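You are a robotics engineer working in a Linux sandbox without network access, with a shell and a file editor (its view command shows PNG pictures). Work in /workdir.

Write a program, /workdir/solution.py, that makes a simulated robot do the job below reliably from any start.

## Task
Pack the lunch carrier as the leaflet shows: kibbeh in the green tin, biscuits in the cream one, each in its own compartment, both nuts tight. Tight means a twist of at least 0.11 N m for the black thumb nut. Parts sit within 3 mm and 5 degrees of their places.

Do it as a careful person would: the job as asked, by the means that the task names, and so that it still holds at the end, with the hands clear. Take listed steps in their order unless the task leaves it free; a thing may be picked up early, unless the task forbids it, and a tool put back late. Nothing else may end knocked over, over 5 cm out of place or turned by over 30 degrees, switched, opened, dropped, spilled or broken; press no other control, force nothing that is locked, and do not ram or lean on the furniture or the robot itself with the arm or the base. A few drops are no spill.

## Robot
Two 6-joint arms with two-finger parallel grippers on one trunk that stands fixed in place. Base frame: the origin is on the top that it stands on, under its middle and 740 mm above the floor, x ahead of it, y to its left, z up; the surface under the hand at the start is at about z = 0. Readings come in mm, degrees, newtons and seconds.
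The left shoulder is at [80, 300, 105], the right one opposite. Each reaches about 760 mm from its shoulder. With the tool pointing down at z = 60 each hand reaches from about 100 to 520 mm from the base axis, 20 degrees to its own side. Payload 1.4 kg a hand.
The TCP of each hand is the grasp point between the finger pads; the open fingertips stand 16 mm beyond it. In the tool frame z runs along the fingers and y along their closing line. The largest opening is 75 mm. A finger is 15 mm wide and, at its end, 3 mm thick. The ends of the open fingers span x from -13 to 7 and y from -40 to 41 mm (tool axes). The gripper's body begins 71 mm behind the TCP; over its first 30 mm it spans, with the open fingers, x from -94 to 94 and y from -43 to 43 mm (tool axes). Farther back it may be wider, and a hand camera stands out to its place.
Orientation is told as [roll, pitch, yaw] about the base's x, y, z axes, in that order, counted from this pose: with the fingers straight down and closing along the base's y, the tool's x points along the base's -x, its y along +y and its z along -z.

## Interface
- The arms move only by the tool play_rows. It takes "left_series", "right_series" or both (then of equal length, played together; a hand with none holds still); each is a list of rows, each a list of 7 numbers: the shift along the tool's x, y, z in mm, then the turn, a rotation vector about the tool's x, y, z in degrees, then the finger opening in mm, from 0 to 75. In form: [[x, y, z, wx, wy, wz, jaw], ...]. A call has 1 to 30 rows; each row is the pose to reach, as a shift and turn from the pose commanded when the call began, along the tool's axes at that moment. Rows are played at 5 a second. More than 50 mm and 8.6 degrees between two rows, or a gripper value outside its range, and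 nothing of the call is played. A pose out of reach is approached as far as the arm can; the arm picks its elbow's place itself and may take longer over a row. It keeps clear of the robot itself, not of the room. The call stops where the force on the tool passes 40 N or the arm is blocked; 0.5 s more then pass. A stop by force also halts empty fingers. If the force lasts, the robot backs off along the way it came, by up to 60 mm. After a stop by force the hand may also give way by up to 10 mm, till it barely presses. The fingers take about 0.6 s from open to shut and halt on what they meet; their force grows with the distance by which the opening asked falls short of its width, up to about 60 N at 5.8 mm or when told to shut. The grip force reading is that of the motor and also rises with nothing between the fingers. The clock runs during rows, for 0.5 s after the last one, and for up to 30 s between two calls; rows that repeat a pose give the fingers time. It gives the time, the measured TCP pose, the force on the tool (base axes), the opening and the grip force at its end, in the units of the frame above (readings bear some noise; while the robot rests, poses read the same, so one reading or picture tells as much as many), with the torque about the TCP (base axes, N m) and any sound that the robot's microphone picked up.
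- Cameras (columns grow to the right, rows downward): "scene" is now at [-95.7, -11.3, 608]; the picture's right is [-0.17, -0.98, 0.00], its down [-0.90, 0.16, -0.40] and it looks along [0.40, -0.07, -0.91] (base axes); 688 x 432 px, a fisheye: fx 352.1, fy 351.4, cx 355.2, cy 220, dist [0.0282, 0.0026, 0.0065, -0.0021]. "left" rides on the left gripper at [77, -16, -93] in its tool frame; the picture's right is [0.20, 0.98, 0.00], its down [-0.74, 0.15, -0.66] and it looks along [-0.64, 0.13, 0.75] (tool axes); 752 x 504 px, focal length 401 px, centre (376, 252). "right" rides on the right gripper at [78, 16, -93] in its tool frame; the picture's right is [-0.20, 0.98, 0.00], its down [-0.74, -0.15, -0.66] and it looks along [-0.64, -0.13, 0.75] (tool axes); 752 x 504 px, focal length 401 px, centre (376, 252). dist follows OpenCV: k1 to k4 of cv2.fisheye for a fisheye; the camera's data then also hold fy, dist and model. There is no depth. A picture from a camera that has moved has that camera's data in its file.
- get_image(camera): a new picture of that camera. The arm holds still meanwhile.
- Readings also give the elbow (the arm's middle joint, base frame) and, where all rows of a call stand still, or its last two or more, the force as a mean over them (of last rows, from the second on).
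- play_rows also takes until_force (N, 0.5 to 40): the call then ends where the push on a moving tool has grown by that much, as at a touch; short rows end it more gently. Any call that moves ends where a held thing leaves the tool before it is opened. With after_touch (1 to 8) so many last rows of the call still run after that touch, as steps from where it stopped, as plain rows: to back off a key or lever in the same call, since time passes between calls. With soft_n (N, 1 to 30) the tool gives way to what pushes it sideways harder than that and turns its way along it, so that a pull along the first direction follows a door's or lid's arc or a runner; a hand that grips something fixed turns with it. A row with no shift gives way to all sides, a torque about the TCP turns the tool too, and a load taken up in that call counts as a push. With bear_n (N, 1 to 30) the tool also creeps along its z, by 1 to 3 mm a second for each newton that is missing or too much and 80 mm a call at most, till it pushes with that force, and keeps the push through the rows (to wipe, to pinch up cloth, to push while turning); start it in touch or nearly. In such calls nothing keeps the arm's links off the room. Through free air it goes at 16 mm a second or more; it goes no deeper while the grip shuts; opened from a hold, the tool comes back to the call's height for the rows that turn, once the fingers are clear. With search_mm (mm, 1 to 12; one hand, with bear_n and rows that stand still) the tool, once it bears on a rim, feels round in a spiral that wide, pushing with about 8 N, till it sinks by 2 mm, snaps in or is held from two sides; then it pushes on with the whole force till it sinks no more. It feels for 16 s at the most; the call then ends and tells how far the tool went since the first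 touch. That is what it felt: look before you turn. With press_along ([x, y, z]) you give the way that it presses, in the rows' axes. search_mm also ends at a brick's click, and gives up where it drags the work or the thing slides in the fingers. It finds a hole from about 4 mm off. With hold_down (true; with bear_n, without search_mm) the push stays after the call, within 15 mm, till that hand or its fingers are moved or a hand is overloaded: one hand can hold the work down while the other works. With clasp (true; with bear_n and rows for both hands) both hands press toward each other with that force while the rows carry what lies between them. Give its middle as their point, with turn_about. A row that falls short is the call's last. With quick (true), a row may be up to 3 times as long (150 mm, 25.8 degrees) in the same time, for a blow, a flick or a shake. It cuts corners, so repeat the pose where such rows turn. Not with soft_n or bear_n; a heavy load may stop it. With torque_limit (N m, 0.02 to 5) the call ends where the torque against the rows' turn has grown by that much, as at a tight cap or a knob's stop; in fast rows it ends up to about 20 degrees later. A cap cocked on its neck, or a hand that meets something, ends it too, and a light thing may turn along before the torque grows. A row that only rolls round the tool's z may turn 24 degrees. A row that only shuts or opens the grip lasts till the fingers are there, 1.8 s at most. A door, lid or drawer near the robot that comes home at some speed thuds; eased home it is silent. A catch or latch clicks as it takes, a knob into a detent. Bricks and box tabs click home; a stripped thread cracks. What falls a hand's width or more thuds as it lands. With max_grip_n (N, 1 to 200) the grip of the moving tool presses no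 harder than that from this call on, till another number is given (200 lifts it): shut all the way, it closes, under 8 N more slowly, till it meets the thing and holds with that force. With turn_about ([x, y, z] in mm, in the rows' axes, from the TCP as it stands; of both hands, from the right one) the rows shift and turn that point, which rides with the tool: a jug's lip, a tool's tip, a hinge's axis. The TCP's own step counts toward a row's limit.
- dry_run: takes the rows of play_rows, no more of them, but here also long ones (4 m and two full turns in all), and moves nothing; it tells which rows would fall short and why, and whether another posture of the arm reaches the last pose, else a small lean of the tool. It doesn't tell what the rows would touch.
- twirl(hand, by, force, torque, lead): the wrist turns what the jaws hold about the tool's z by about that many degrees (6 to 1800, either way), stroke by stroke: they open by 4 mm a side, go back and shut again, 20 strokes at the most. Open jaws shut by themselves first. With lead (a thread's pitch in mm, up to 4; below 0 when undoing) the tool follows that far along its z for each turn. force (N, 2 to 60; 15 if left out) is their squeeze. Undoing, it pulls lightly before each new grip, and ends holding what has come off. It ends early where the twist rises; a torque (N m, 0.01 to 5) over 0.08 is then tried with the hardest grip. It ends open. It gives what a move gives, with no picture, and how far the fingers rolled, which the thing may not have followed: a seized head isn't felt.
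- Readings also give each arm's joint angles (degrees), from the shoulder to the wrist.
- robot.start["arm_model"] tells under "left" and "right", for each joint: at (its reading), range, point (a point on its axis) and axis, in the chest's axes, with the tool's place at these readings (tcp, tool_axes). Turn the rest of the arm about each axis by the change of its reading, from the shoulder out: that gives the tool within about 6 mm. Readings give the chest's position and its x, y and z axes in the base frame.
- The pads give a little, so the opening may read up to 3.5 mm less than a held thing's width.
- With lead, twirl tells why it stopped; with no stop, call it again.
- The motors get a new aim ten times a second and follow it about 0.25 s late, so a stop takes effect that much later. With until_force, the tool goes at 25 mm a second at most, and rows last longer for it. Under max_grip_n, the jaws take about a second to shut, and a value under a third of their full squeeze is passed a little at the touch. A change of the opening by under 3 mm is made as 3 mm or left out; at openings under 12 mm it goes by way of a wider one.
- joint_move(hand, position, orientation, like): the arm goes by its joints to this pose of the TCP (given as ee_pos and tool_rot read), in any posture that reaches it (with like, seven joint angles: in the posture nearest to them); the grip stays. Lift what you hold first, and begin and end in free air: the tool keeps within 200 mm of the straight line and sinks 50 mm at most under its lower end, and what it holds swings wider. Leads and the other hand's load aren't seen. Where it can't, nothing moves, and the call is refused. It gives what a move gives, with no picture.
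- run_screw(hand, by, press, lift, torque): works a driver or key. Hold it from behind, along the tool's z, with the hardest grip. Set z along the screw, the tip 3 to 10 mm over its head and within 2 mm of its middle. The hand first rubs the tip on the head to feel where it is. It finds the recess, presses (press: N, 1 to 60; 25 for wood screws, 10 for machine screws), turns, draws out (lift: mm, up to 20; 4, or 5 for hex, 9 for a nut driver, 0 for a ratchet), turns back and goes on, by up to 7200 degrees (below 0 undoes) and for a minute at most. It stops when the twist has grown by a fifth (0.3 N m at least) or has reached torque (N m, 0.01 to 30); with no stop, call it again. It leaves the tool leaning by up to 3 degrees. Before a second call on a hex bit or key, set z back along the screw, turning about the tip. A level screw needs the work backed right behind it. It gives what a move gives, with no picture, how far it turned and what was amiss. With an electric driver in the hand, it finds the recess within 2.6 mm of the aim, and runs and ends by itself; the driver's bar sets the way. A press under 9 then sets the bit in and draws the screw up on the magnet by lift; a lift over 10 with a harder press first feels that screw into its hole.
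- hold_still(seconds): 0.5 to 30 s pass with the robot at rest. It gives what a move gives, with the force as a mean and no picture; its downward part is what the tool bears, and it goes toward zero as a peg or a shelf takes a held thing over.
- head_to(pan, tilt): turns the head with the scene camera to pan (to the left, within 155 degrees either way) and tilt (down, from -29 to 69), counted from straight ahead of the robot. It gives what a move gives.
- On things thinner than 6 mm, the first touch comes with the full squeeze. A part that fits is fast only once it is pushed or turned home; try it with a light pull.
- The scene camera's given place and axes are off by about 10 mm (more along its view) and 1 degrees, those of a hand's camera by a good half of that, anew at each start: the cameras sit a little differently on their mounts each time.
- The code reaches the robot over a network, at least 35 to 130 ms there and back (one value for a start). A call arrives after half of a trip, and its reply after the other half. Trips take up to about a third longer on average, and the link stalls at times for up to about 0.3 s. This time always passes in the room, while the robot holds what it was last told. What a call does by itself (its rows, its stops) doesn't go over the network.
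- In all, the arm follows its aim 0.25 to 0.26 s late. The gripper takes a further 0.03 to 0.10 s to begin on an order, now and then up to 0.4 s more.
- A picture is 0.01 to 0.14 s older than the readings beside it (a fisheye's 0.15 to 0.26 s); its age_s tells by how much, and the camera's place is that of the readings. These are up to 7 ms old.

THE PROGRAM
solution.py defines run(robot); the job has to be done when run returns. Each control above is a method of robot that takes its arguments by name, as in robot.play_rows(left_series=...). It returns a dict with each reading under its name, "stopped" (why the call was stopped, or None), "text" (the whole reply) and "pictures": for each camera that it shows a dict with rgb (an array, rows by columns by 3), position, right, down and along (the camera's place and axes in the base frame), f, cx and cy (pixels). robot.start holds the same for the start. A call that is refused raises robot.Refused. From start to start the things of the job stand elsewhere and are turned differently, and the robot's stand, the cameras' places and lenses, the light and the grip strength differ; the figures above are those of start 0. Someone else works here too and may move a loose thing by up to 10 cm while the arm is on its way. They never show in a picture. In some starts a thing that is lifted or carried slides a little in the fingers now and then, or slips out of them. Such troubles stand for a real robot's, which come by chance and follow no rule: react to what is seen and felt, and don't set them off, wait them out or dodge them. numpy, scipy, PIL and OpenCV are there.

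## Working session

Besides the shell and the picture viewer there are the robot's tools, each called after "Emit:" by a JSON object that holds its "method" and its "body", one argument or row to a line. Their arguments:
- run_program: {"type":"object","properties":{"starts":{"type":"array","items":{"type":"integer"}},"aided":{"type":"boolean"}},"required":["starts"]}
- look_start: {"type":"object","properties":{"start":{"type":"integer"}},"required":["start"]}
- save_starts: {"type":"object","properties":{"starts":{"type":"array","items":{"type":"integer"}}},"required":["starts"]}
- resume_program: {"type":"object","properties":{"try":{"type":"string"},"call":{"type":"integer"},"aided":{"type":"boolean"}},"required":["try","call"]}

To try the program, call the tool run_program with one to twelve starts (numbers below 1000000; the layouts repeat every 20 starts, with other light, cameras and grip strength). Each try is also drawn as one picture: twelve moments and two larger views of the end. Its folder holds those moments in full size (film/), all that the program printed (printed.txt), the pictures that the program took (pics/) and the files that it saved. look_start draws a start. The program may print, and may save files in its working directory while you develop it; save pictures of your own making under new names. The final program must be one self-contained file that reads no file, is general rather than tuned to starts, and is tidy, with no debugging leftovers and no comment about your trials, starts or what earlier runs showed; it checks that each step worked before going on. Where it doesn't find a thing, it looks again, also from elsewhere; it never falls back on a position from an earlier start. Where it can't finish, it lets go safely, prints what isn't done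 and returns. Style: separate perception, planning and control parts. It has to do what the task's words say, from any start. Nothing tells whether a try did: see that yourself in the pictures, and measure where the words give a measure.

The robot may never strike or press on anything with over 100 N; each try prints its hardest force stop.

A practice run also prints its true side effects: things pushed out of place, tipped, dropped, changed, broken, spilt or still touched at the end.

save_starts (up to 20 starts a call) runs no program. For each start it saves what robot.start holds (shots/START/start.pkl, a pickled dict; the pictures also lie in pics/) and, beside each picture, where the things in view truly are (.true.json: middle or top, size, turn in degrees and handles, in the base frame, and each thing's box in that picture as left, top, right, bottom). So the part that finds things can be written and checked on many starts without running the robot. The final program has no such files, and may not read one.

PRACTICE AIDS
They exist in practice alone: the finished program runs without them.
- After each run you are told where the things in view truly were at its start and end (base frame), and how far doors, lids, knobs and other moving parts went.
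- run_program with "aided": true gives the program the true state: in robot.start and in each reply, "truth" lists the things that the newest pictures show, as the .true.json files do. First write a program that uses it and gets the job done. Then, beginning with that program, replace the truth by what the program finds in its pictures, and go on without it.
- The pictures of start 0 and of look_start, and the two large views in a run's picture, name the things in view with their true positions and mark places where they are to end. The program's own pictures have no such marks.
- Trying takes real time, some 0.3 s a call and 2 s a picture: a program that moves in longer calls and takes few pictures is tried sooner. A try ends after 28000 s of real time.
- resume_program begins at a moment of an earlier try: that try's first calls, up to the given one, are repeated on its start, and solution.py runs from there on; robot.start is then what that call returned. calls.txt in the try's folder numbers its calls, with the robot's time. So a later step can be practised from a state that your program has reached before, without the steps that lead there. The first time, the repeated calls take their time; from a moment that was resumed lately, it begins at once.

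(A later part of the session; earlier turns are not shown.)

```bash
cd /workdir && wc -l src/*.py && cat mk.sh
```

```text
   184 src/a_geometry.py
   295 src/b_models.py
   225 src/c_vision.py
   383 src/d_survey.py
   160 src/e_calibration.py
   365 src/f_planning.py
   181 src/g_control.py
   400 src/h_job.py
  2193 total
#!/bin/bash
# usage: mk.sh [exp/file.py]  -> solution.py with the development tail;  mk.sh final -> without
if [ "$1" = final ]; then cat src/*.py > solution.py; else cat src/*.py dev/tail.py $1 > solution.py; fi
python -c "import ast;ast.parse(open('solution.py').read())"; python -m pyflakes solution.py 2>/dev/null | head
```

```bash
cd /workdir && cat src/h_job.py
```

```text
# ======================================================================================
# The job: looking about
# ======================================================================================

class Failure(Exception):
    """The job cannot be finished."""


class Lookout:
    """Moves the cameras about, to find things and to learn the robot's errors."""

    def __init__(self, robot, crew):
        self.robot, self.crew = robot, crew
        self.scene, self.planner = crew.scene, crew.planner
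        self.head_error = np.eye(4)

    def head_picture(self):
        blockers = [(MAST, np.eye(4)), (STANDS, np.eye(4))]
        for arm in self.crew.arms.values():
            blockers += [(arm_shape(arm.kinematics, arm.joints), np.eye(4)), (HAND, arm.pose), (finger_shape(75), arm.pose)]
        picture = Picture(self.robot.get_image(camera="scene")["pictures"]["scene"], None, blockers)
        picture.pose = picture.pose @ self.head_error
        return picture

    def take_stock(self, picture):
        overhead = Overhead(picture)
        self.scene.discover(picture, overhead)
        self.scene.map_clutter(overhead)

    def begin(self):
        """Finds the things roughly, calibrates the arms and the head on the large ones, and finds the rest anew."""
        self.crew.park()
        self.robot.head_to(pan=0, tilt=64)
        self.robot.hold_still(seconds=0.5)
        self.take_stock(self.head_picture())
        if self.scene.carrier is None:
            self.search(FRAME)
        adjustment = Adjustment([arm.calibration for arm in self.crew.arms.values()])
        large = [thing for thing in self.scene.things if not thing.kind.small]
        for arm in self.crew.arms.values():
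            shots = []
            for joints, jaw in zip(self.planner.tour(arm.side, arm.joints), itertools.cycle((75, 55, 25))):
                self.crew.go(arm, joints, jaw)
                shots.append(arm.shot())
            arm.calibration.fit_mount(shots)
            if sum(adjustment.observe(arm.calibration, shot, large) for shot in shots) < 4:
                raise Trouble(f"the {arm.side} camera saw too little to be calibrated")
        self.crew.park()
        picture = self.head_picture()
        self.head_error = head_correction(picture, list(adjustment.anchors))
        picture.pose = picture.pose @ self.head_error
        self.scene.loose = [thing for thing in self.scene.loose if thing in adjustment.anchors]
        self.take_stock(picture)

    def survey(self):
        """Looks over the table with the arms out of the way."""
        self.crew.park()
        picture = self.head_picture()
        carrier = self.scene.carrier
        carrier.loosen()
        if not carrier.measure(picture, least=0.5):
            carrier.relocate(picture)
        carrier.loosen()
        self.take_stock(picture)

    def inspect(self, point, distances=(230, 280)):
        """A hand camera's picture of a point, or None if neither arm can show it."""
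        found = self.planner.viewpoint(point, distances, self.crew.joints)
        if found is None:
            return None
        arm = self.crew.arms[found[0]]
        self.crew.go(arm, found[1], 75)
        return arm.look()

    def search(self, kind):
        """Looks from one place after another until a missing thing of this kind turns up."""
        lacking = self.scene.lacking(kind)
        for picture in self.outlooks():
            self.scene.discover(picture)
            if self.scene.lacking(kind) < lacking:
                return
        raise Failure(f"a {kind.name} is nowhere to be seen")

    def outlooks(self):
        self.crew.park()
        yield self.head_picture()
        for azimuth in (10, -75):
            for arm in self.crew.arms.values():
                self.crew.lead(arm, np.array([azimuth, *PARKED[1:]]))
            yield self.head_picture()
        for x, y in sorted(itertools.product((-20, 130, 280, 430), range(-540, 541, 180)), key=lambda p: abs(p[1]) - p[0]):
            picture = self.inspect(np.array([x, y, 10.0]))
            if picture:
                yield picture


# ======================================================================================
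# The job: packing
# ======================================================================================

class Packer:
    """Brings the parts to their seats."""

    NUDGES = ((0, 0), (0, 0), (1.5, 0), (-1.5, 0), (0, 1.5), (0, -1.5))

    def __init__(self, crew, lookout):
        self.crew, self.lookout = crew, lookout
        self.scene, self.planner = crew.scene, crew.planner

    def advance(self, kind):
        """Takes a thing of this kind to its seat, or a step nearer to it."""
        if self.scene.held is None:
            self.fetch(kind)
        for arm in self.crew.arms.values():
            if arm.hold is not None:
                choice = self.planner.seating(arm.side, kind, arm.hold)[1]
                if choice:
                    self.seat(arm, *choice)
                else:
                    self.set_down(arm)

    def choose(self, things):
        pick = self.planner.next_pick(things, self.crew.joints)
        if pick is None:
            self.scene.loose = [thing for thing in self.scene.loose if thing not in things]
            raise Trouble(f"neither arm can get hold of the {things[0].kind.name}")
        return pick

    def fetch(self, kind):
        handling = HANDLING[kind]
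        if not self.scene.loose_ones(kind):
            self.lookout.search(kind)
        pick = self.choose(self.scene.loose_ones(kind))
        arm, thing = self.crew.arms[pick.side], pick.thing
        with self.crew.attempt(arm, thing.pose @ pick.grasp):
            self.crew.reach(arm, way_to(thing, pick.grasp)[0], handling.opening)
        if not self.scene.update(arm.look(), thing):
            raise Trouble(f"the {kind.name} is not where it was")
        pick = self.choose([thing])
        if pick.side == arm.side:
            with self.crew.attempt(arm, thing.pose @ pick.grasp):
                self.take(arm, thing, pick.grasp)

    def take(self, arm, thing, grasp):
        handling = HANDLING[thing.kind]
        self.crew.reach(arm, way_to(thing, grasp)[1])
        if not self.scene.follow(arm.look(), thing, 4 * STEP_DOUBT):
            raise Trouble(f"the {thing.kind.name} has moved")
        _, hovering, gripping = way_to(thing, grasp)
        if arm.descend(gripping) > 4.5:
            raise Trouble(f"the fingers met something above the {thing.kind.name}")
        if not arm.grip(handling):
            arm.open(handling.opening)
            raise Trouble(f"the fingers missed the {thing.kind.name}")
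        self.scene.take(thing)
        arm.hold = inverse(grasp)
        arm.move(hovering)
        self.check_hold(arm)

    def check_hold(self, arm):
        """Measures how the thing lies in the fingers, and gives the picture."""
        picture = arm.look()
        held = self.scene.held
        held.pose = arm.pose @ arm.hold
        if not (arm.feels(HANDLING[held.kind]) and self.scene.follow_held(picture, arm.pose)):
            raise Trouble(f"the {held.kind.name} has left the fingers")
        arm.hold = inverse(arm.pose) @ held.pose
        return picture

    def measure_carrier(self, picture, unsure=None):
        if not self.scene.carrier.measure(picture, [self.scene.held] if self.scene.held else [], unsure):
            raise Trouble("the carrier is not where it was")

    def line_up(self, arm, seat, goal, planned):
        """Brings the held part over its seat by sight, and gives the tool's pose with the part seated."""
        for attempt in range(5):
            self.measure_carrier(self.check_hold(arm))
            if np.any(np.array(gap_between(inverse(planned), inverse(arm.hold))) > (6, 7)):
                raise Trouble(f"the {seat.kind.name} has slid in the fingers")
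            _, hovering, seated = way_into(self.scene.carrier.frame, seat, goal, arm.hold)
            error = nudge_between(arm.pose, hovering)
            if attempt and length(error[:2]) < 1.5 and length(error[3:]) < 1.0:
                break
            if error[2] > -3:
                arm.move(shift(z=6) @ hovering)
            arm.descend(hovering, 2.5)
        return seated

    def seat(self, arm, seat, goal):
        carrier, thing, planned = self.scene.carrier, self.scene.held, arm.hold
        carrier.loosen()
        arriving, _, seated = way_into(carrier.frame, seat, goal, planned)
        with self.crew.attempt(arm, seated):
            self.crew.reach(arm, arriving)
            for nudge in self.NUDGES:
                seated = shift(*carrier.frame.pose[:3, :2] @ nudge) @ self.line_up(arm, seat, goal, planned)
                arriving = shift(z=7) @ arm.pose
                if self.insert(arm, seat, seated):
                    break
                arm.move(arriving)
            else:
                raise Trouble(f"the {thing.kind.name} does not go in")
        self.let_go(arm)
        seat.thing = thing
        arm.move(way_to(thing, inverse(thing.pose) @ arm.pose)[1])
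        self.measure_carrier(arm.look(), seat)
        if not carrier.accept(seat):
            self.scene.loose.append(thing)
            raise Trouble(f"the {thing.kind.name} does not sit as it should")
        if arriving[2, 3] > arm.pose[2, 3]:
            arm.move(arriving)

    def insert(self, arm, seat, seated):
        """Lowers the held part into its seat; False if it is caught on the way."""
        depth = seat.entry - seat.pose[2, 3]
        if depth > 12 and not HANDLING[seat.kind].drop:
            if arm.descend(shift(z=depth - 7) @ seated, 2.0) > 2.4:
                return False
            hold = arm.hold
            self.measure_carrier(self.check_hold(arm))
            if gap_between(hold, arm.hold)[1] > 1.6:
                return False
        return arm.descend(seated, 2.5) < 3

    def back_off(self, arm):
        """Lifts the hand straight out of whatever it is in, and finds out whether it still holds its thing."""
        shapes = [(finger_shape(round(arm.gap)), arm.pose)]
        if arm.hold is not None:
            shapes.append((self.scene.held.shape, arm.pose @ arm.hold))
        elif arm.squeeze > 1:
            arm.open(min(arm.gap + 8, 75))
        tops = [thing.top for thing in self.scene.near(arm.pose[:3, 3], 30, self.scene.held)]
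        height = max(tops, default=30) + 8 - min(shape.lowest(pose) for shape, pose in shapes)
        while height > 0 and arm.kinematics.margin(arm.calibration.joints_for(shift(z=height) @ arm.pose)) < 0:
            height -= 5
        if height > 0:
            arm.rise(height)
        if arm.hold is not None:
            try:
                self.check_hold(arm)
            except Trouble:
                if not arm.feels(HANDLING[self.scene.held.kind]) or arm.squeeze < 1:
                    arm.hold = self.scene.held = None

    def let_go(self, arm):
        thing = self.scene.held
        thing.pose = arm.pose @ arm.hold
        thing.doubt = doubt_of([3, 3, 2, 2, 2, 2])
        arm.hold = self.scene.held = None
        arm.open(HANDLING[thing.kind].release)

    def set_down(self, arm):
        """Puts the held thing on a free spot of the table."""
        thing = self.scene.held
        pose = self.planner.stopover(arm.side, thing, arm.hold)
        if pose is None:
            raise Failure(f"there is no place to put the {thing.kind.name} down")
        tool = pose @ inverse(arm.hold)
        with self.crew.attempt(arm, tool):
            self.crew.reach(arm, shift(z=45) @ tool)
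            self.check_hold(arm)
            tool = shift(z=thing.shape.lowest(pose) - thing.shape.lowest(tool @ arm.hold)) @ tool
            arm.move(shift(z=16) @ tool)
            arm.descend(tool, 2.0)
        self.let_go(arm)
        arm.open(HANDLING[thing.kind].opening)
        self.scene.loose.append(thing)
        arm.move(shift(z=45) @ tool)


# ======================================================================================
# The job: the nuts
# ======================================================================================

class Fastener:
    """Runs the nuts down their posts and tightens them."""

    PITCH = 1.0
    SNUG, TIGHT = 0.07, 0.15

    def __init__(self, crew, packer):
        self.crew, self.packer = crew, packer
        self.scene, self.planner = crew.scene, crew.planner
        self.arm = self.seat = self.threading = self.home = self.lags = None

    def tool_at(self, place, yaw):
        return upright(place, yaw) @ self.threading.grasp

    def measure(self):
        """Finds the nut anew, and tells how far it stands above the handle's eye."""
        self.packer.measure_carrier(self.arm.look())
        handle = next(thing for thing in self.scene.carrier.things if thing.kind is HANDLE)
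        self.seat.pose = shift(*self.seat.pose[:2, 3], self.scene.carrier.local(self.seat.thing.pose)[2, 3])
        return (inverse(handle.pose) @ self.seat.thing.pose)[2, 3] - 6

    def approach(self, seat):
        """Brings the open fingers round a nut, and learns how the arm lags at both ends of a stroke."""
        self.scene.carrier.loosen()
        self.seat, self.threading = seat, self.planner.threading(seat.thing)
        if self.threading is None:
            raise Failure("neither arm can turn one of the nuts")
        arm = self.arm = self.crew.arms[self.threading.side]
        yaws = self.threading.yaws
        self.crew.reach(arm, shift(z=26) @ self.tool_at(seat.thing.pose[:3, 3], yaws[0]), HANDLING[NUT].release + 2)
        self.measure()
        arm.descend(shift(z=10) @ self.tool_at(seat.thing.pose[:3, 3], yaws[0]))
        self.measure()
        self.home = seat.thing.pose[:3, 3].copy()
        if arm.descend(self.tool_at(self.home, yaws[0])) > 3:
            raise Trouble("the fingers do not get round the nut")
        self.lags = []
        for way in (yaws[1:], yaws[-2::-1]):
            arm.sweep([self.tool_at(self.home, yaw) for yaw in way], arm.lag)
            self.lags.append(arm.lag)

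    def stroke(self, yaws, torque):
        """Turns the nut through some yaws and lets go; True if its twist reached the torque on the way."""
        arm, start = self.arm, self.seat.thing.pose[:3, 3]
        if not arm.grip(HANDLING[NUT]):
            raise Trouble("the fingers missed the nut")
        share = (yaws[0] - yaws[-1]) / np.ptp(self.threading.yaws)
        end = start + share * (self.home - start) * [1, 1, 0] - UP * self.PITCH * (yaws[0] - yaws[-1]) / 360
        poses = [self.tool_at(place, yaw) for place, yaw in zip(np.linspace(start, end, len(yaws)), yaws)]
        reached = False
        try:
            arm.sweep(poses[1:], self.lags[0], torque_limit=torque)
        except Halt as halt:
            if "torque" not in str(halt) and "twist" not in str(halt):
                raise
            reached = True
        arm.open(HANDLING[NUT].release)
        return reached

    def swing_back(self):
        """Brings the open fingers back to where a stroke begins."""
        arm, first = self.arm, self.threading.yaws[0]
        nut = arm.pose @ inverse(self.threading.grasp)
        angle = wrap(first - yaw_of(nut))
        shares = np.linspace(0, 1, int(abs(angle) / STROKE_STEP) + 3)[1:]
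        end = np.append(self.home[:2], self.seat.thing.pose[2, 3])
        arm.sweep([self.tool_at(nut[:3, 3] + share * (end - nut[:3, 3]), first - (1 - share) * angle) for share in shares],
                  self.lags[1])
        self.lags[1] = arm.lag

    def run_down(self, leave):
        """Turns the nut till it stands so far above its seat, or bears on it."""
        for _ in range(100):
            if self.measure() < leave:
                return
            snug = self.stroke(self.threading.yaws, self.SNUG)
            self.swing_back()
            if snug and self.measure() < 1.5:
                return
        raise Trouble("a nut does not run down its post")

    def withdraw(self):
        self.arm.rise(26)


# ======================================================================================
# The job as a whole
# ======================================================================================

class Job:
    def __init__(self, robot):
        self.scene = Scene()
        self.crew = Crew(robot, self.scene)
        self.lookout = Lookout(robot, self.crew)
        self.packer = Packer(self.crew, self.lookout)
        self.fastener = Fastener(self.crew, self.packer)

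        self.patience = 6

    def do(self):
        self.lookout.begin()
        self.pack()
        self.crew.park()

    def pack(self):
        for seat in self.scene.carrier.seats:
            while self.scene.carrier.free_seats(seat.kind):
                try:
                    self.packer.advance(seat.kind)
                except Trouble as trouble:
                    self.recover(trouble)

    def recover(self, trouble):
        self.patience -= 1
        if self.patience < 0:
            raise Failure(str(trouble))
        for arm in self.crew.arms.values():
            self.packer.back_off(arm)
        if self.scene.held is None or "carrier" in str(trouble):
            self.lookout.survey()


def run(robot):
    Job(robot).do()
```

```bash
cd /workdir && cat src/g_control.py
```

```text
# ======================================================================================
# Control
# ======================================================================================

class Trouble(Exception):
    """A step did not go as planned."""


class Halt(Trouble):
    """The robot ended a move early."""


class Arm:
    """Moves one arm. Poses are true ones, unless they are called readings or commands."""

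    ROW = np.array([30.0, 6.5])
    ROWS_PER_CALL = 26

    def __init__(self, robot, side):
        self.robot, self.side = robot, side
        self.calibration = Calibration(side)
        self.kinematics = self.calibration.kinematics
        self.note(robot.start)
        self.command = self.reading
        self.calibration.home = self.joints
        self.jaw = 75.0
        self.hold = None

    def note(self, reply):
        roll, pitch, yaw = reply[f"{self.side}_tool_rot"]
        self.reading = pose_of(about_z(yaw) @ about_y(pitch) @ about_x(roll) @ TOOL_DOWN, reply[f"{self.side}_ee_pos"])
        self.gap = float(reply[f"{self.side}_finger_gap"])
        self.squeeze = float(reply[f"{self.side}_finger_force"])
        self.moment = float(reply[f"{self.side}_moment"][2])

    @property
    def joints(self):
        return self.kinematics.solve(self.reading)

    @property
    def pose(self):
        return self.calibration.true_pose(self.reading)

    def reading_for(self, pose):
        joints = self.calibration.joints_for(pose)
        if joints is None:
            raise Trouble(f"the {self.side} arm does not reach that far")
        return self.kinematics.forward(joints)

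    def play(self, commands, jaws=None, **options):
        """Plays commanded poses, each with an opening, and raises Halt if the robot ends them early."""
        rows = list(zip(commands, jaws or itertools.repeat(self.jaw)))
        for first in range(0, len(rows), self.ROWS_PER_CALL):
            batch = rows[first:first + self.ROWS_PER_CALL]
            series = [[*untwist(inverse(self.command) @ command).tolist(), float(jaw)] for command, jaw in batch]
            try:
                reply = self.robot.play_rows(**{f"{self.side}_series": series}, **options)
            except self.robot.Refused as refusal:
                raise Halt(str(refusal)) from refusal
            self.note(reply)
            self.command, self.jaw = batch[-1]
            reason = reply["stopped"] or next((f"{key}: {reply[key]}" for key in reply if "out of reach" in key), None)
            if reason or np.any(np.array(gap_between(self.command, self.reading)) > (15, 5)):
                self.command = self.reading
            if reason:
                raise Halt(reason)

    def travel(self, postures, jaw=None):
        """Goes through postures, easing off and in."""
        postures = [self.kinematics.solve(self.command), *postures]
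        joints = np.concatenate([np.linspace(first, second, 20) for first, second in zip(postures, postures[1:])])
        poses = [self.kinematics.forward(posture) for posture in joints]
        effort = np.cumsum([0] + [np.max(gap_between(*pair) / self.ROW) + 1e-6 for pair in zip(poses, poses[1:])])
        count = int(effort[-1]) + 3
        strides = np.minimum(np.minimum(np.arange(count), np.arange(count)[::-1]) + 1, 3)
        marks = np.cumsum(strides) / strides.sum() * effort[-1]
        rows = np.stack([np.interp(marks, effort, column) for column in joints.T], 1)
        self.play([self.kinematics.forward(row) for row in rows], [jaw] * count if jaw else None)

    def move(self, pose, step=10.0):
        """Goes a short way in a straight line, allowing for the present lag."""
        end = nudged(self.command, nudge_between(self.reading, self.reading_for(pose)))
        count = int(np.max(np.array(gap_between(self.command, end)) / (step, 4))) + 1
        self.play([blend(self.command, end, (index + 1) / count) for index in range(count)])

    def rise(self, height):
        self.move(shift(z=height) @ self.pose)

    def descend(self, goal, step=3.0):
        """Goes down the vertical through a pose, steering by the readings; tells how far above it that ended."""
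        height = self.pose[2, 3] - goal[2, 3]
        marks = [self.reading_for(shift(z=above) @ goal) for above in np.linspace(height, 0, int(abs(height) / step) + 2)]
        for here, ahead in zip(marks, marks[1:]):
            error = nudge_between(self.reading, here)
            if -error[2] > 2.4 + 0.04 * (marks[0][2, 3] - here[2, 3]):
                break
            self.play([nudged(self.command, error * [0.7, 0.7, 0, 0.7, 0.7, 0.7] + nudge_between(here, ahead))])
        return self.pose[2, 3] - goal[2, 3]

    @property
    def lag(self):
        """How far the command lies beyond the reading."""
        return nudge_between(self.reading, self.command)

    def sweep(self, poses, lag, **options):
        """Goes through poses, allowing for a lag that changes from the present one to this."""
        shares = np.minimum(np.arange(1, len(poses) + 1) / 4, 1)
        self.play([nudged(self.reading_for(pose), self.lag + share * (lag - self.lag)) for pose, share in zip(poses, shares)],
                  **options)

    def open(self, jaw, **options):
        self.play([self.command], [jaw], **options)

    def grip(self, handling):
        """Shuts the fingers, on brittle things a little more at each try till they just press; False if they miss."""
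        if handling.brittle:
            for jaw in np.arange(34.5, handling.gaps[0], -0.5):
                self.open(38.5, max_grip_n=handling.force)
                self.open(jaw)
                if self.squeeze > 1.4:
                    return True
            return False
        self.open(0, max_grip_n=handling.force)
        return self.feels(handling)

    def feels(self, handling):
        """Whether the fingers read as they do on such a thing."""
        return handling.gaps[0] <= self.gap <= handling.gaps[1]

    def shot(self):
        self.note(self.robot.hold_still(seconds=0.5))
        return Shot(self.robot.get_image(camera=self.side)["pictures"][self.side], self.reading, self.gap)

    def look(self):
        return self.calibration.picture(self.shot())


class Crew:
    """Both arms: one works, along clear routes, while the other is parked."""

    def __init__(self, robot, scene):
        self.arms = {side: Arm(robot, side) for side in SIDES}
        self.scene = scene
        self.planner = Planner(scene, {side: arm.calibration for side, arm in self.arms.items()})

    @property
    def joints(self):
        return {side: arm.joints for side, arm in self.arms.items()}

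    @contextlib.contextmanager
    def attempt(self, arm, pose):
        """Tells the planner if a step toward this pose fails, so that it tries another way next."""
        try:
            yield
        except Trouble:
            self.planner.setbacks[arm.side].append(pose)
            raise

    def lead(self, arm, joints, jaw=None):
        load = None if arm.hold is None else (self.scene.held.shape, arm.hold)
        route = self.planner.room(arm.side).route(arm.joints, joints, round(max(jaw or 0, arm.gap)), load)
        if route is None:
            raise Trouble(f"the {arm.side} arm has no clear way")
        arm.travel(route[1:], jaw)

    def park(self, *sides):
        for side in sides or SIDES:
            if np.abs(self.arms[side].joints - PARKED).max() > 3:
                self.lead(self.arms[side], PARKED)

    def go(self, arm, joints, jaw=None):
        self.park(*[side for side in SIDES if side != arm.side])
        self.lead(arm, joints, jaw)

    def reach(self, arm, pose, jaw=None):
        joints = arm.calibration.joints_for(pose)
        if arm.kinematics.margin(joints) < -1:
            raise Trouble(f"the {arm.side} arm does not reach that far")
        self.go(arm, joints, jaw)
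```

```bash
cd /workdir && cat src/f_planning.py
```

```text
# ======================================================================================
# Planning
# ======================================================================================

@dataclass
class Handling:
    """How the fingers take a kind of thing.

    holds are the places for the pads, as x, y and the tool's yaw in the thing's axes; tip_height is that
    of the fingertips above its underside; gaps are the least and the most that the fingers read on it;
    force limits their squeeze, and on brittle things they feel their way; food is let go a little above
    its seat, by drop; blindness is the cost of seating a part with only one post in view.
    """
    holds: tuple
    tip_height: float
    leans: tuple
    gaps: tuple
    opening: int
    release: int
    force: float = 200.0
    brittle: bool = False
    drop: float = 0.0
    blindness: float = 0.0


ON_AXIS = ((0, 0, 0),)
TIN_HANDLING = Handling(((0, -20, 90), (-20, 0, 0)), 6.5, (-12, 0, 12, 24, 34), (0.8, 5), 20, 16, blindness=2.0)
HANDLING = {GREEN_TIN: TIN_HANDLING, CREAM_TIN: TIN_HANDLING,
            KIBBEH: Handling(ON_AXIS, 7, (-20, 0, 12, 24, 34), (28, 36), 46, 40, force=4, drop=2),
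            BISCUIT: Handling(ON_AXIS, 4.5, (-20, 0, 12, 24, 34), (30.4, 36), 46, 39, brittle=True, drop=3.5),
            LID: Handling(ON_AXIS, 13, (0, 12, 24, 34), (17, 25), 44, 34, blindness=0.7),
            HANDLE: Handling(ON_AXIS, 34, (0, 12, 24, 34, 44), (12, 18), 38, 30),
            NUT: Handling(ON_AXIS, 6, (-30, -15, 0, 15, 25, 35), (22, 28), 42, 36)}
TIPPING_LEANS = (-38, -30, -15, 0, 15, 30, 38)
PARKED = np.array([-35.0, -30, 75, 80, 90, 0])
HOVER = 9.0
STROKE_STEP = 8.0


def grasp_at(point, yaw, lean, depth=5.0):
    """The tool's pose with a point between the pads, this far beyond the TCP."""
    turn = tool_turn(yaw, lean)
    return pose_of(turn, point - depth * turn[:, 2])


@functools.lru_cache(maxsize=None)
def standing_grasps(kind):
    """The tool's poses on a thing that stands, in the thing's axes."""
    handling = HANDLING[kind]
    poses = [grasp_at(np.array([x, y, 0.0]), yaw, lean) for x, y, yaw in handling.holds for lean in handling.leans]
    return [shift(z=handling.tip_height - finger_shape(0).lowest(pose)) @ pose for pose in poses]


def lying_grasps(thing):
    """The tool's poses, in the thing's axes, that let it be tipped upright about the fingers' closing line."""
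    yaws = bearing(thing.pose[:3, 2]) + np.arange(0, 360, 30 if tilt_of(thing.pose) > 150 else 180)
    waist = apply(thing.pose, [0, 0, 13.3])
    poses = [grasp_at(waist, yaw, lean, 9.0) for yaw in yaws for lean in TIPPING_LEANS]
    return [inverse(thing.pose) @ shift(z=max(thing.bottom + 3 - finger_shape(0).lowest(pose), 0)) @ pose
            for pose in poses]


def way_to(thing, grasp):
    """The tool's poses for taking a thing: where it looks at it, where it hovers and where it grips."""
    gripping = thing.pose @ grasp
    hovering = shift(z=thing.top + 8 - finger_shape(0).lowest(gripping)) @ gripping
    return [hovering @ shift(z=-35), hovering, gripping]


def way_into(frame, seat, goal, hold):
    """The tool's poses for seating a part: where it arrives, where it hovers and where it lets go."""
    rise = seat.entry + HOVER - seat.pose[2, 3]
    return [frame.pose @ shift(z=height) @ goal @ inverse(hold) for height in (rise + 7, rise, HANDLING[seat.kind].drop)]


def segment_distance(points, start, end):
    shares = np.clip((points - start) @ (end - start) / length(end - start) ** 2, 0, 1)
    return length(points - start - shares[:, None] * (end - start))


class Room:
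    """Judges the poses of one arm by its joints' limits and by what stands in the way.

    BULGES are spheres round the left hand, as middle and radius, that the robot keeps off its upper arms and stands.
    """

    BULGES = np.array([(-54, 0, -75, 115), (-3, 52, -62, 63), (-3, -52, -62, 63), (2, 40, -5, 57), (2, -40, -5, 57),
                       (81, -20, -128, 66)], float)
    LIFTED = np.array([0.0, -12, 85, 80, 90, 0])
    LIFTS = (0.0, 0.1, 0.22, 0.4, 0.65, 1.0)

    def __init__(self, calibration, obstacles, setbacks):
        self.calibration = calibration
        self.kinematics = calibration.kinematics
        self.obstacles = obstacles
        self.setbacks = setbacks
        self.links = [np.array([(60, y - 69, 41), (60, y + 69, 41)]) for y in (300, -300)]
        self.links.append(self.kinematics.joint_places(PARKED)[:2] * [1, -1, 1])

    def strain(self, poses):
        """A cost that grows toward the joints' limits, with the tool's lean and where the same has failed before."""
        margin = np.inf
        for pose in poses:
            margin = min(margin, self.kinematics.margin(self.calibration.joints_for(pose)))
            if margin < 2:
                return np.inf
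        failures = sum(np.all(np.array(gap_between(pose, poses[-1])) < (20, 14)) for pose in self.setbacks)
        return 12 / margin + ((180 - tilt_of(poses[-1])) / 30) ** 2 + 2 * failures

    def clearance(self, joints, gap, load=None):
        """How far the hand, and its load as shape and pose in the hand, keep from everything."""
        pose = self.calibration.pose_at(joints)
        points = self.obstacles[np.all(np.abs(self.obstacles[:, :2] - pose[:2, 3]) < 230, 1)]
        shoulder, elbow = self.kinematics.joint_places(joints)[:2]
        distances = [HAND.clearance(pose, points), HAND.lowest(pose), finger_shape(gap).clearance(pose, points) + 6]
        middles = apply(self.kinematics.forward(joints), self.BULGES[:, :3] * [1, self.kinematics.sign, 1])
        distances += [np.min(segment_distance(middles, *link) - self.BULGES[:, 3]) + 3 for link in [(shoulder, elbow), *self.links]]
        if load:
            distances.append(load[0].clearance(pose @ load[1], points))
        return min(distances)

    def crowding(self, poses, gap, least=7.0):
        """A cost that grows as the hand comes near to things."""
        nearest = least + 18
        for pose in poses[::-1]:
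            nearest = min(nearest, self.clearance(self.calibration.joints_for(pose), gap))
            if nearest < least:
                return np.inf
        return 12 / (nearest - least + 4) - 12 / 22

    def cheapest(self, options, gap):
        """The least cost, and its label, among options that each hold an extra cost, poses and a label."""
        best = (np.inf, None)
        for cost, poses, label in sorted(((extra + self.strain(poses), poses, label) for extra, poses, label in options),
                                         key=lambda option: option[0]):
            if cost >= best[0]:
                break
            best = min(best, (cost + self.crowding(poses, gap), label), key=lambda pair: pair[0])
        return best

    def exits(self, joints):
        """Ways out of a posture, each with its cost: straight up if need be, then toward the lifted posture."""
        pose = self.calibration.pose_at(joints)
        for height in (0, 20, 45):
            raised = self.calibration.joints_for(shift(z=height) @ pose) if height else joints
            if height == 0 or self.kinematics.margin(raised) > 0:
                for share in self.LIFTS:
                    yield share + height / 100, [joints, raised, raised + share * (self.LIFTED - raised) * [0, 1, 1, 1, 1, 0]]

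    def route(self, start, goal, gap, load=None, berth=20.0):
        """Postures that lead from one to another, lifted no more than is needed to keep clear; or None."""
        floor = 45.0 if load else 68.0

        def state(joints):
            pose = self.calibration.pose_at(joints)
            lowest = min([finger_shape(gap).lowest(pose)] + ([load[0].lowest(pose @ load[1])] if load else []))
            return pose[:3, 3], np.array([self.clearance(joints, gap, load), lowest])

        ends = [(place, np.minimum(spare - 30 / berth, (berth / 3, floor))) for place, spare in (state(start), state(goal))]

        @functools.lru_cache(maxsize=None)
        def clear(first, second):
            first, second = np.array(first), np.array(second)
            for share in np.linspace(0, 1, 2 + int(np.abs((second - first) * [1, 1, 1, 0.6, 0.5, 0.35]).max() / 2)):
                place, spare = state(first + share * (second - first))
                needed = np.min([(berth, floor)] + [least + (berth / 100, 0.2) * length((place - end)[None, :2])
                                                    for end, least in ends], 0)
                if np.any(spare < needed):
                    return False
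            return True

        for (_, leaving), (_, arriving) in sorted(itertools.product(self.exits(start), self.exits(goal)),
                                                  key=lambda pair: pair[0][0] + pair[1][0] + max(pair[0][0], pair[1][0])):
            postures = leaving + arriving[::-1]
            if all(clear(tuple(postures[leg]), tuple(postures[leg + 1])) for leg in (0, 4, 1, 3, 2)):
                return postures
        return self.route(start, goal, gap, load, berth / 2) if berth > 10 else None

    def viewpoints(self, point, distances, floor):
        """Postures, with the fingertips above a height, from which the hand camera sees a point."""
        found = []
        azimuth = bearing(point - self.kinematics.base)
        for turn, lean, distance in itertools.product((0, -35, 35, -70, 70, -100, 100), (10, -10, -25, 25, 40), distances):
            pose = pose_of(tool_turn(azimuth + turn, lean))
            camera = pose @ self.calibration.mount
            pose = shift(*(point - apply(camera, distance * unit(np.array([0, -0.17, 1]))))) @ pose
            joints = self.calibration.joints_for(pose)
            if (self.kinematics.margin(joints) > 5 and finger_shape(75).lowest(pose) > floor
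                    and self.clearance(joints, 75) >= 30):
                found.append(joints)
        return found


@dataclass
class Pick:
    cost: float
    side: str
    thing: Thing
    grasp: np.ndarray


@dataclass
class Threading:
    """The arm that turns a nut, its grasp, and the nut's yaws through one stroke."""
    cost: float
    side: str
    grasp: np.ndarray
    yaws: np.ndarray


class Planner:
    """Chooses arms, grasps and places from what is known of the scene."""

    def __init__(self, scene, calibrations):
        self.scene = scene
        self.calibrations = calibrations
        self.setbacks = {side: [] for side in SIDES}

    def room(self, side, without=None):
        return Room(self.calibrations[side], self.scene.obstacles(without), self.setbacks[side])

    def tour(self, side, start):
        """Postures, as unlike as may be, from which a hand camera sees the frame and the nearest large things."""
        room = self.room(side)
        others = sorted((thing for thing in self.scene.loose if not thing.kind.small),
                        key=lambda thing: length(thing.middle - room.kinematics.base))
        chosen = []
        for thing, count in zip([self.scene.carrier.frame, *others], (4, 2, 2)):
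            views = room.viewpoints(thing.middle, (230, 290), 95)
            for _ in range(min(count, len(views))):
                chosen.append(max(views, key=lambda view: min((length((view - other) * [1, 2, 1, 1, 1, 0.6])
                                                               for other in chosen), default=0)))
        ordered = [start]
        while chosen:
            ordered.append(chosen.pop(int(np.argmin([np.abs(view - ordered[-1]).max() for view in chosen]))))
        return ordered[1:]

    def viewpoint(self, point, distances, joints):
        """The arm and the posture with which a point is seen best, or None."""
        found = [(self.room(side).strain([self.calibrations[side].pose_at(view)]) + np.abs(view - joints[side]).max() / 200,
                  side, view) for side in SIDES for view in self.room(side).viewpoints(point, distances, 70)[:12]]
        return min(found, key=lambda option: option[0])[1:] if found else None

    def picks(self, thing, without=None, joints=None):
        """For each arm and way of holding, the best pick of a thing; joints are the arms' present ones."""
        found = {}
        gap = HANDLING[thing.kind].opening
        grasps = standing_grasps(thing.kind) if thing.standing else lying_grasps(thing)
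        turns = [upright((0, 0, 0), turn) for turn in (thing.kind.turns if thing.standing else (0,))]
        for side in SIDES:
            room = self.room(side, without or thing)
            for number, grasp in enumerate(grasps):
                options = [(self.detour(side, joints, way[1]), way, turn @ grasp)
                           for turn in turns for way in [way_to(thing, turn @ grasp)]
                           if finger_shape(gap).lowest(way[-1]) > thing.bottom + 2]
                cost, chosen = room.cheapest(options, gap)
                if chosen is not None:
                    found[side, number] = Pick(cost, side, thing, chosen)
        return found

    def detour(self, side, joints, pose):
        goal = self.calibrations[side].joints_for(pose) if joints else None
        return 0.0 if goal is None else min(np.abs(goal - joints[side]).max() / 100, 0.5)

    def seating(self, side, kind, hold):
        """The cost of seating a part that is held so, with the seat and the part's pose in the frame's axes."""
        carrier = self.scene.carrier
        options = []
        for seat, turn in itertools.product(carrier.free_seats(kind), kind.turns):
            goal = seat.pose @ upright((0, 0, 0), turn)
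            way = way_into(carrier.frame, seat, goal, hold)
            across = abs(wrap(yaw_of(goal @ inverse(hold)), 180)) > 45
            if tilt_of(way[-1]) > 130:
                options.append((0.0 if across else HANDLING[kind].blindness, way, (seat, goal)))
        return self.room(side).cheapest(options, HANDLING[kind].release)

    def seatings(self, kind):
        return {(side, number): self.seating(side, kind, inverse(grasp))[0]
                for side in SIDES for number, grasp in enumerate(standing_grasps(kind))}

    def direct_picks(self, thing, seatings, without=None, joints=None):
        """The picks of a standing thing from which it can be seated, with the cost of both."""
        return [Pick(pick.cost + seatings[key], pick.side, thing, pick.grasp)
                for key, pick in self.picks(thing, without, joints).items() if seatings[key] < np.inf]

    def next_pick(self, things, joints):
        """The best pick among things of one kind: one that leads to a seat, else one that leads nearer to it."""
        seatings = self.seatings(things[0].kind)
        picks = [pick for thing in things if thing.standing for pick in self.direct_picks(thing, seatings, None, joints)]
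        if picks:
            return min(picks, key=lambda pick: pick.cost)
        picks = [pick for thing in things for pick in self.picks(thing, None, joints).values()]
        for pick in sorted(picks, key=lambda pick: pick.cost + self.least_tilt(pick) / 10):
            if self.stopover(pick.side, pick.thing, inverse(pick.grasp), seatings) is not None:
                return pick
        return None

    @staticmethod
    def least_tilt(pick):
        """How nearly upright a thing can be set down from a pick."""
        return 0.0 if pick.thing.standing else min(tilt_of(pose_of(tool_turn(0, lean)) @ inverse(pick.grasp))
                                                   for lean in TIPPING_LEANS)

    def stopover(self, side, thing, hold, seatings=None):
        """The pose in which to set a held thing down on the table, so that it can be seated or righted from there."""
        kind = thing.kind
        seatings = seatings or self.seatings(kind)
        room = self.room(side, thing)
        reach = length(kind.shape.corners[:, :2]).max()
        found = []
        for spot in self.scene.free_spots(reach + 12 if kind.small else reach - 15, thing):
            options = {}
            for pose in self.poses_on(spot, thing, hold):
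                tilt = tilt_of(pose)
                rest = 0 if tilt < 24 else 90 if abs(tilt - 90) < 22 else None
                if rest is not None and kind.shape.clearance(pose, room.obstacles) > 10:
                    yaw = bearing(pose[:3, 2]) if rest else 0.0 if kind.round else yaw_of(pose)
                    way = [shift(z=45) @ pose @ inverse(hold), pose @ inverse(hold)]
                    options.setdefault((rest, round(yaw)), []).append((abs(tilt - rest) / 20 + rest / 20, way, pose))
            for (rest, yaw), ways in options.items():
                cost, pose = room.cheapest(ways, HANDLING[kind].opening)
                if pose is not None:
                    found.append((cost + length(spot[:2] - self.scene.carrier.frame.middle[:2]) / 100, pose,
                                  resting(kind, spot, rest, yaw, spot[2])))
        best, chosen = np.inf, None
        for cost, pose, rested in sorted(found, key=lambda option: option[0]):
            if cost + 3 > best:
                break
            onward = (self.direct_picks(rested, seatings, thing) if rested.standing else
                      [pick for pick in self.picks(rested, thing).values() if self.least_tilt(pick) < 24])
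            cost += min([pick.cost for pick in onward], default=np.inf)
            if cost < best:
                best, chosen = cost, pose
        return chosen

    @staticmethod
    def poses_on(spot, thing, hold):
        """The poses that a held thing can be given just above a spot: upright, or as the tool's lean allows."""
        yaws = range(0, 360, 30)
        turns = [about_z(yaw) for yaw in yaws]
        if len(thing.kind.tilts) > 1 and not thing.standing:
            turns = [tool_turn(yaw, lean) @ hold[:3, :3] for yaw in yaws for lean in TIPPING_LEANS]
        for turn in turns:
            middle = turn @ thing.shape.middle
            yield pose_of(turn, spot + [-middle[0], -middle[1], 1 - thing.shape.lowest(pose_of(turn))])

    def threading(self, nut):
        """The best way to turn a nut that is on its post, or None."""
        found = []
        for side, grasp in itertools.product(SIDES, standing_grasps(NUT)):
            room = self.room(side, nut)
            yaws = bearing(nut.middle - room.kinematics.base) + np.arange(120, -121, -STROKE_STEP)
            costs = []
            for yaw in yaws:
                way = [upright([*nut.pose[:2, 3], z], yaw) @ grasp for z in (THREAD_START + 26, LID_TOP + 6)]
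                cost = room.strain(way)
                costs.append(cost if cost == np.inf else cost + room.crowding(way, HANDLING[NUT].release))
            off_centre = length(apply(grasp, -Kinematics.WRIST_TO_TCP)[:2])
            for count in (16, 11, 6):
                found += [Threading(max(costs[first:first + count]) + 20 / count + off_centre / 30, side, grasp,
                                    yaws[first:first + count]) for first in range(len(yaws) - count + 1)]
        best = min(found, key=lambda threading: threading.cost)
        return best if best.cost < np.inf else None
```

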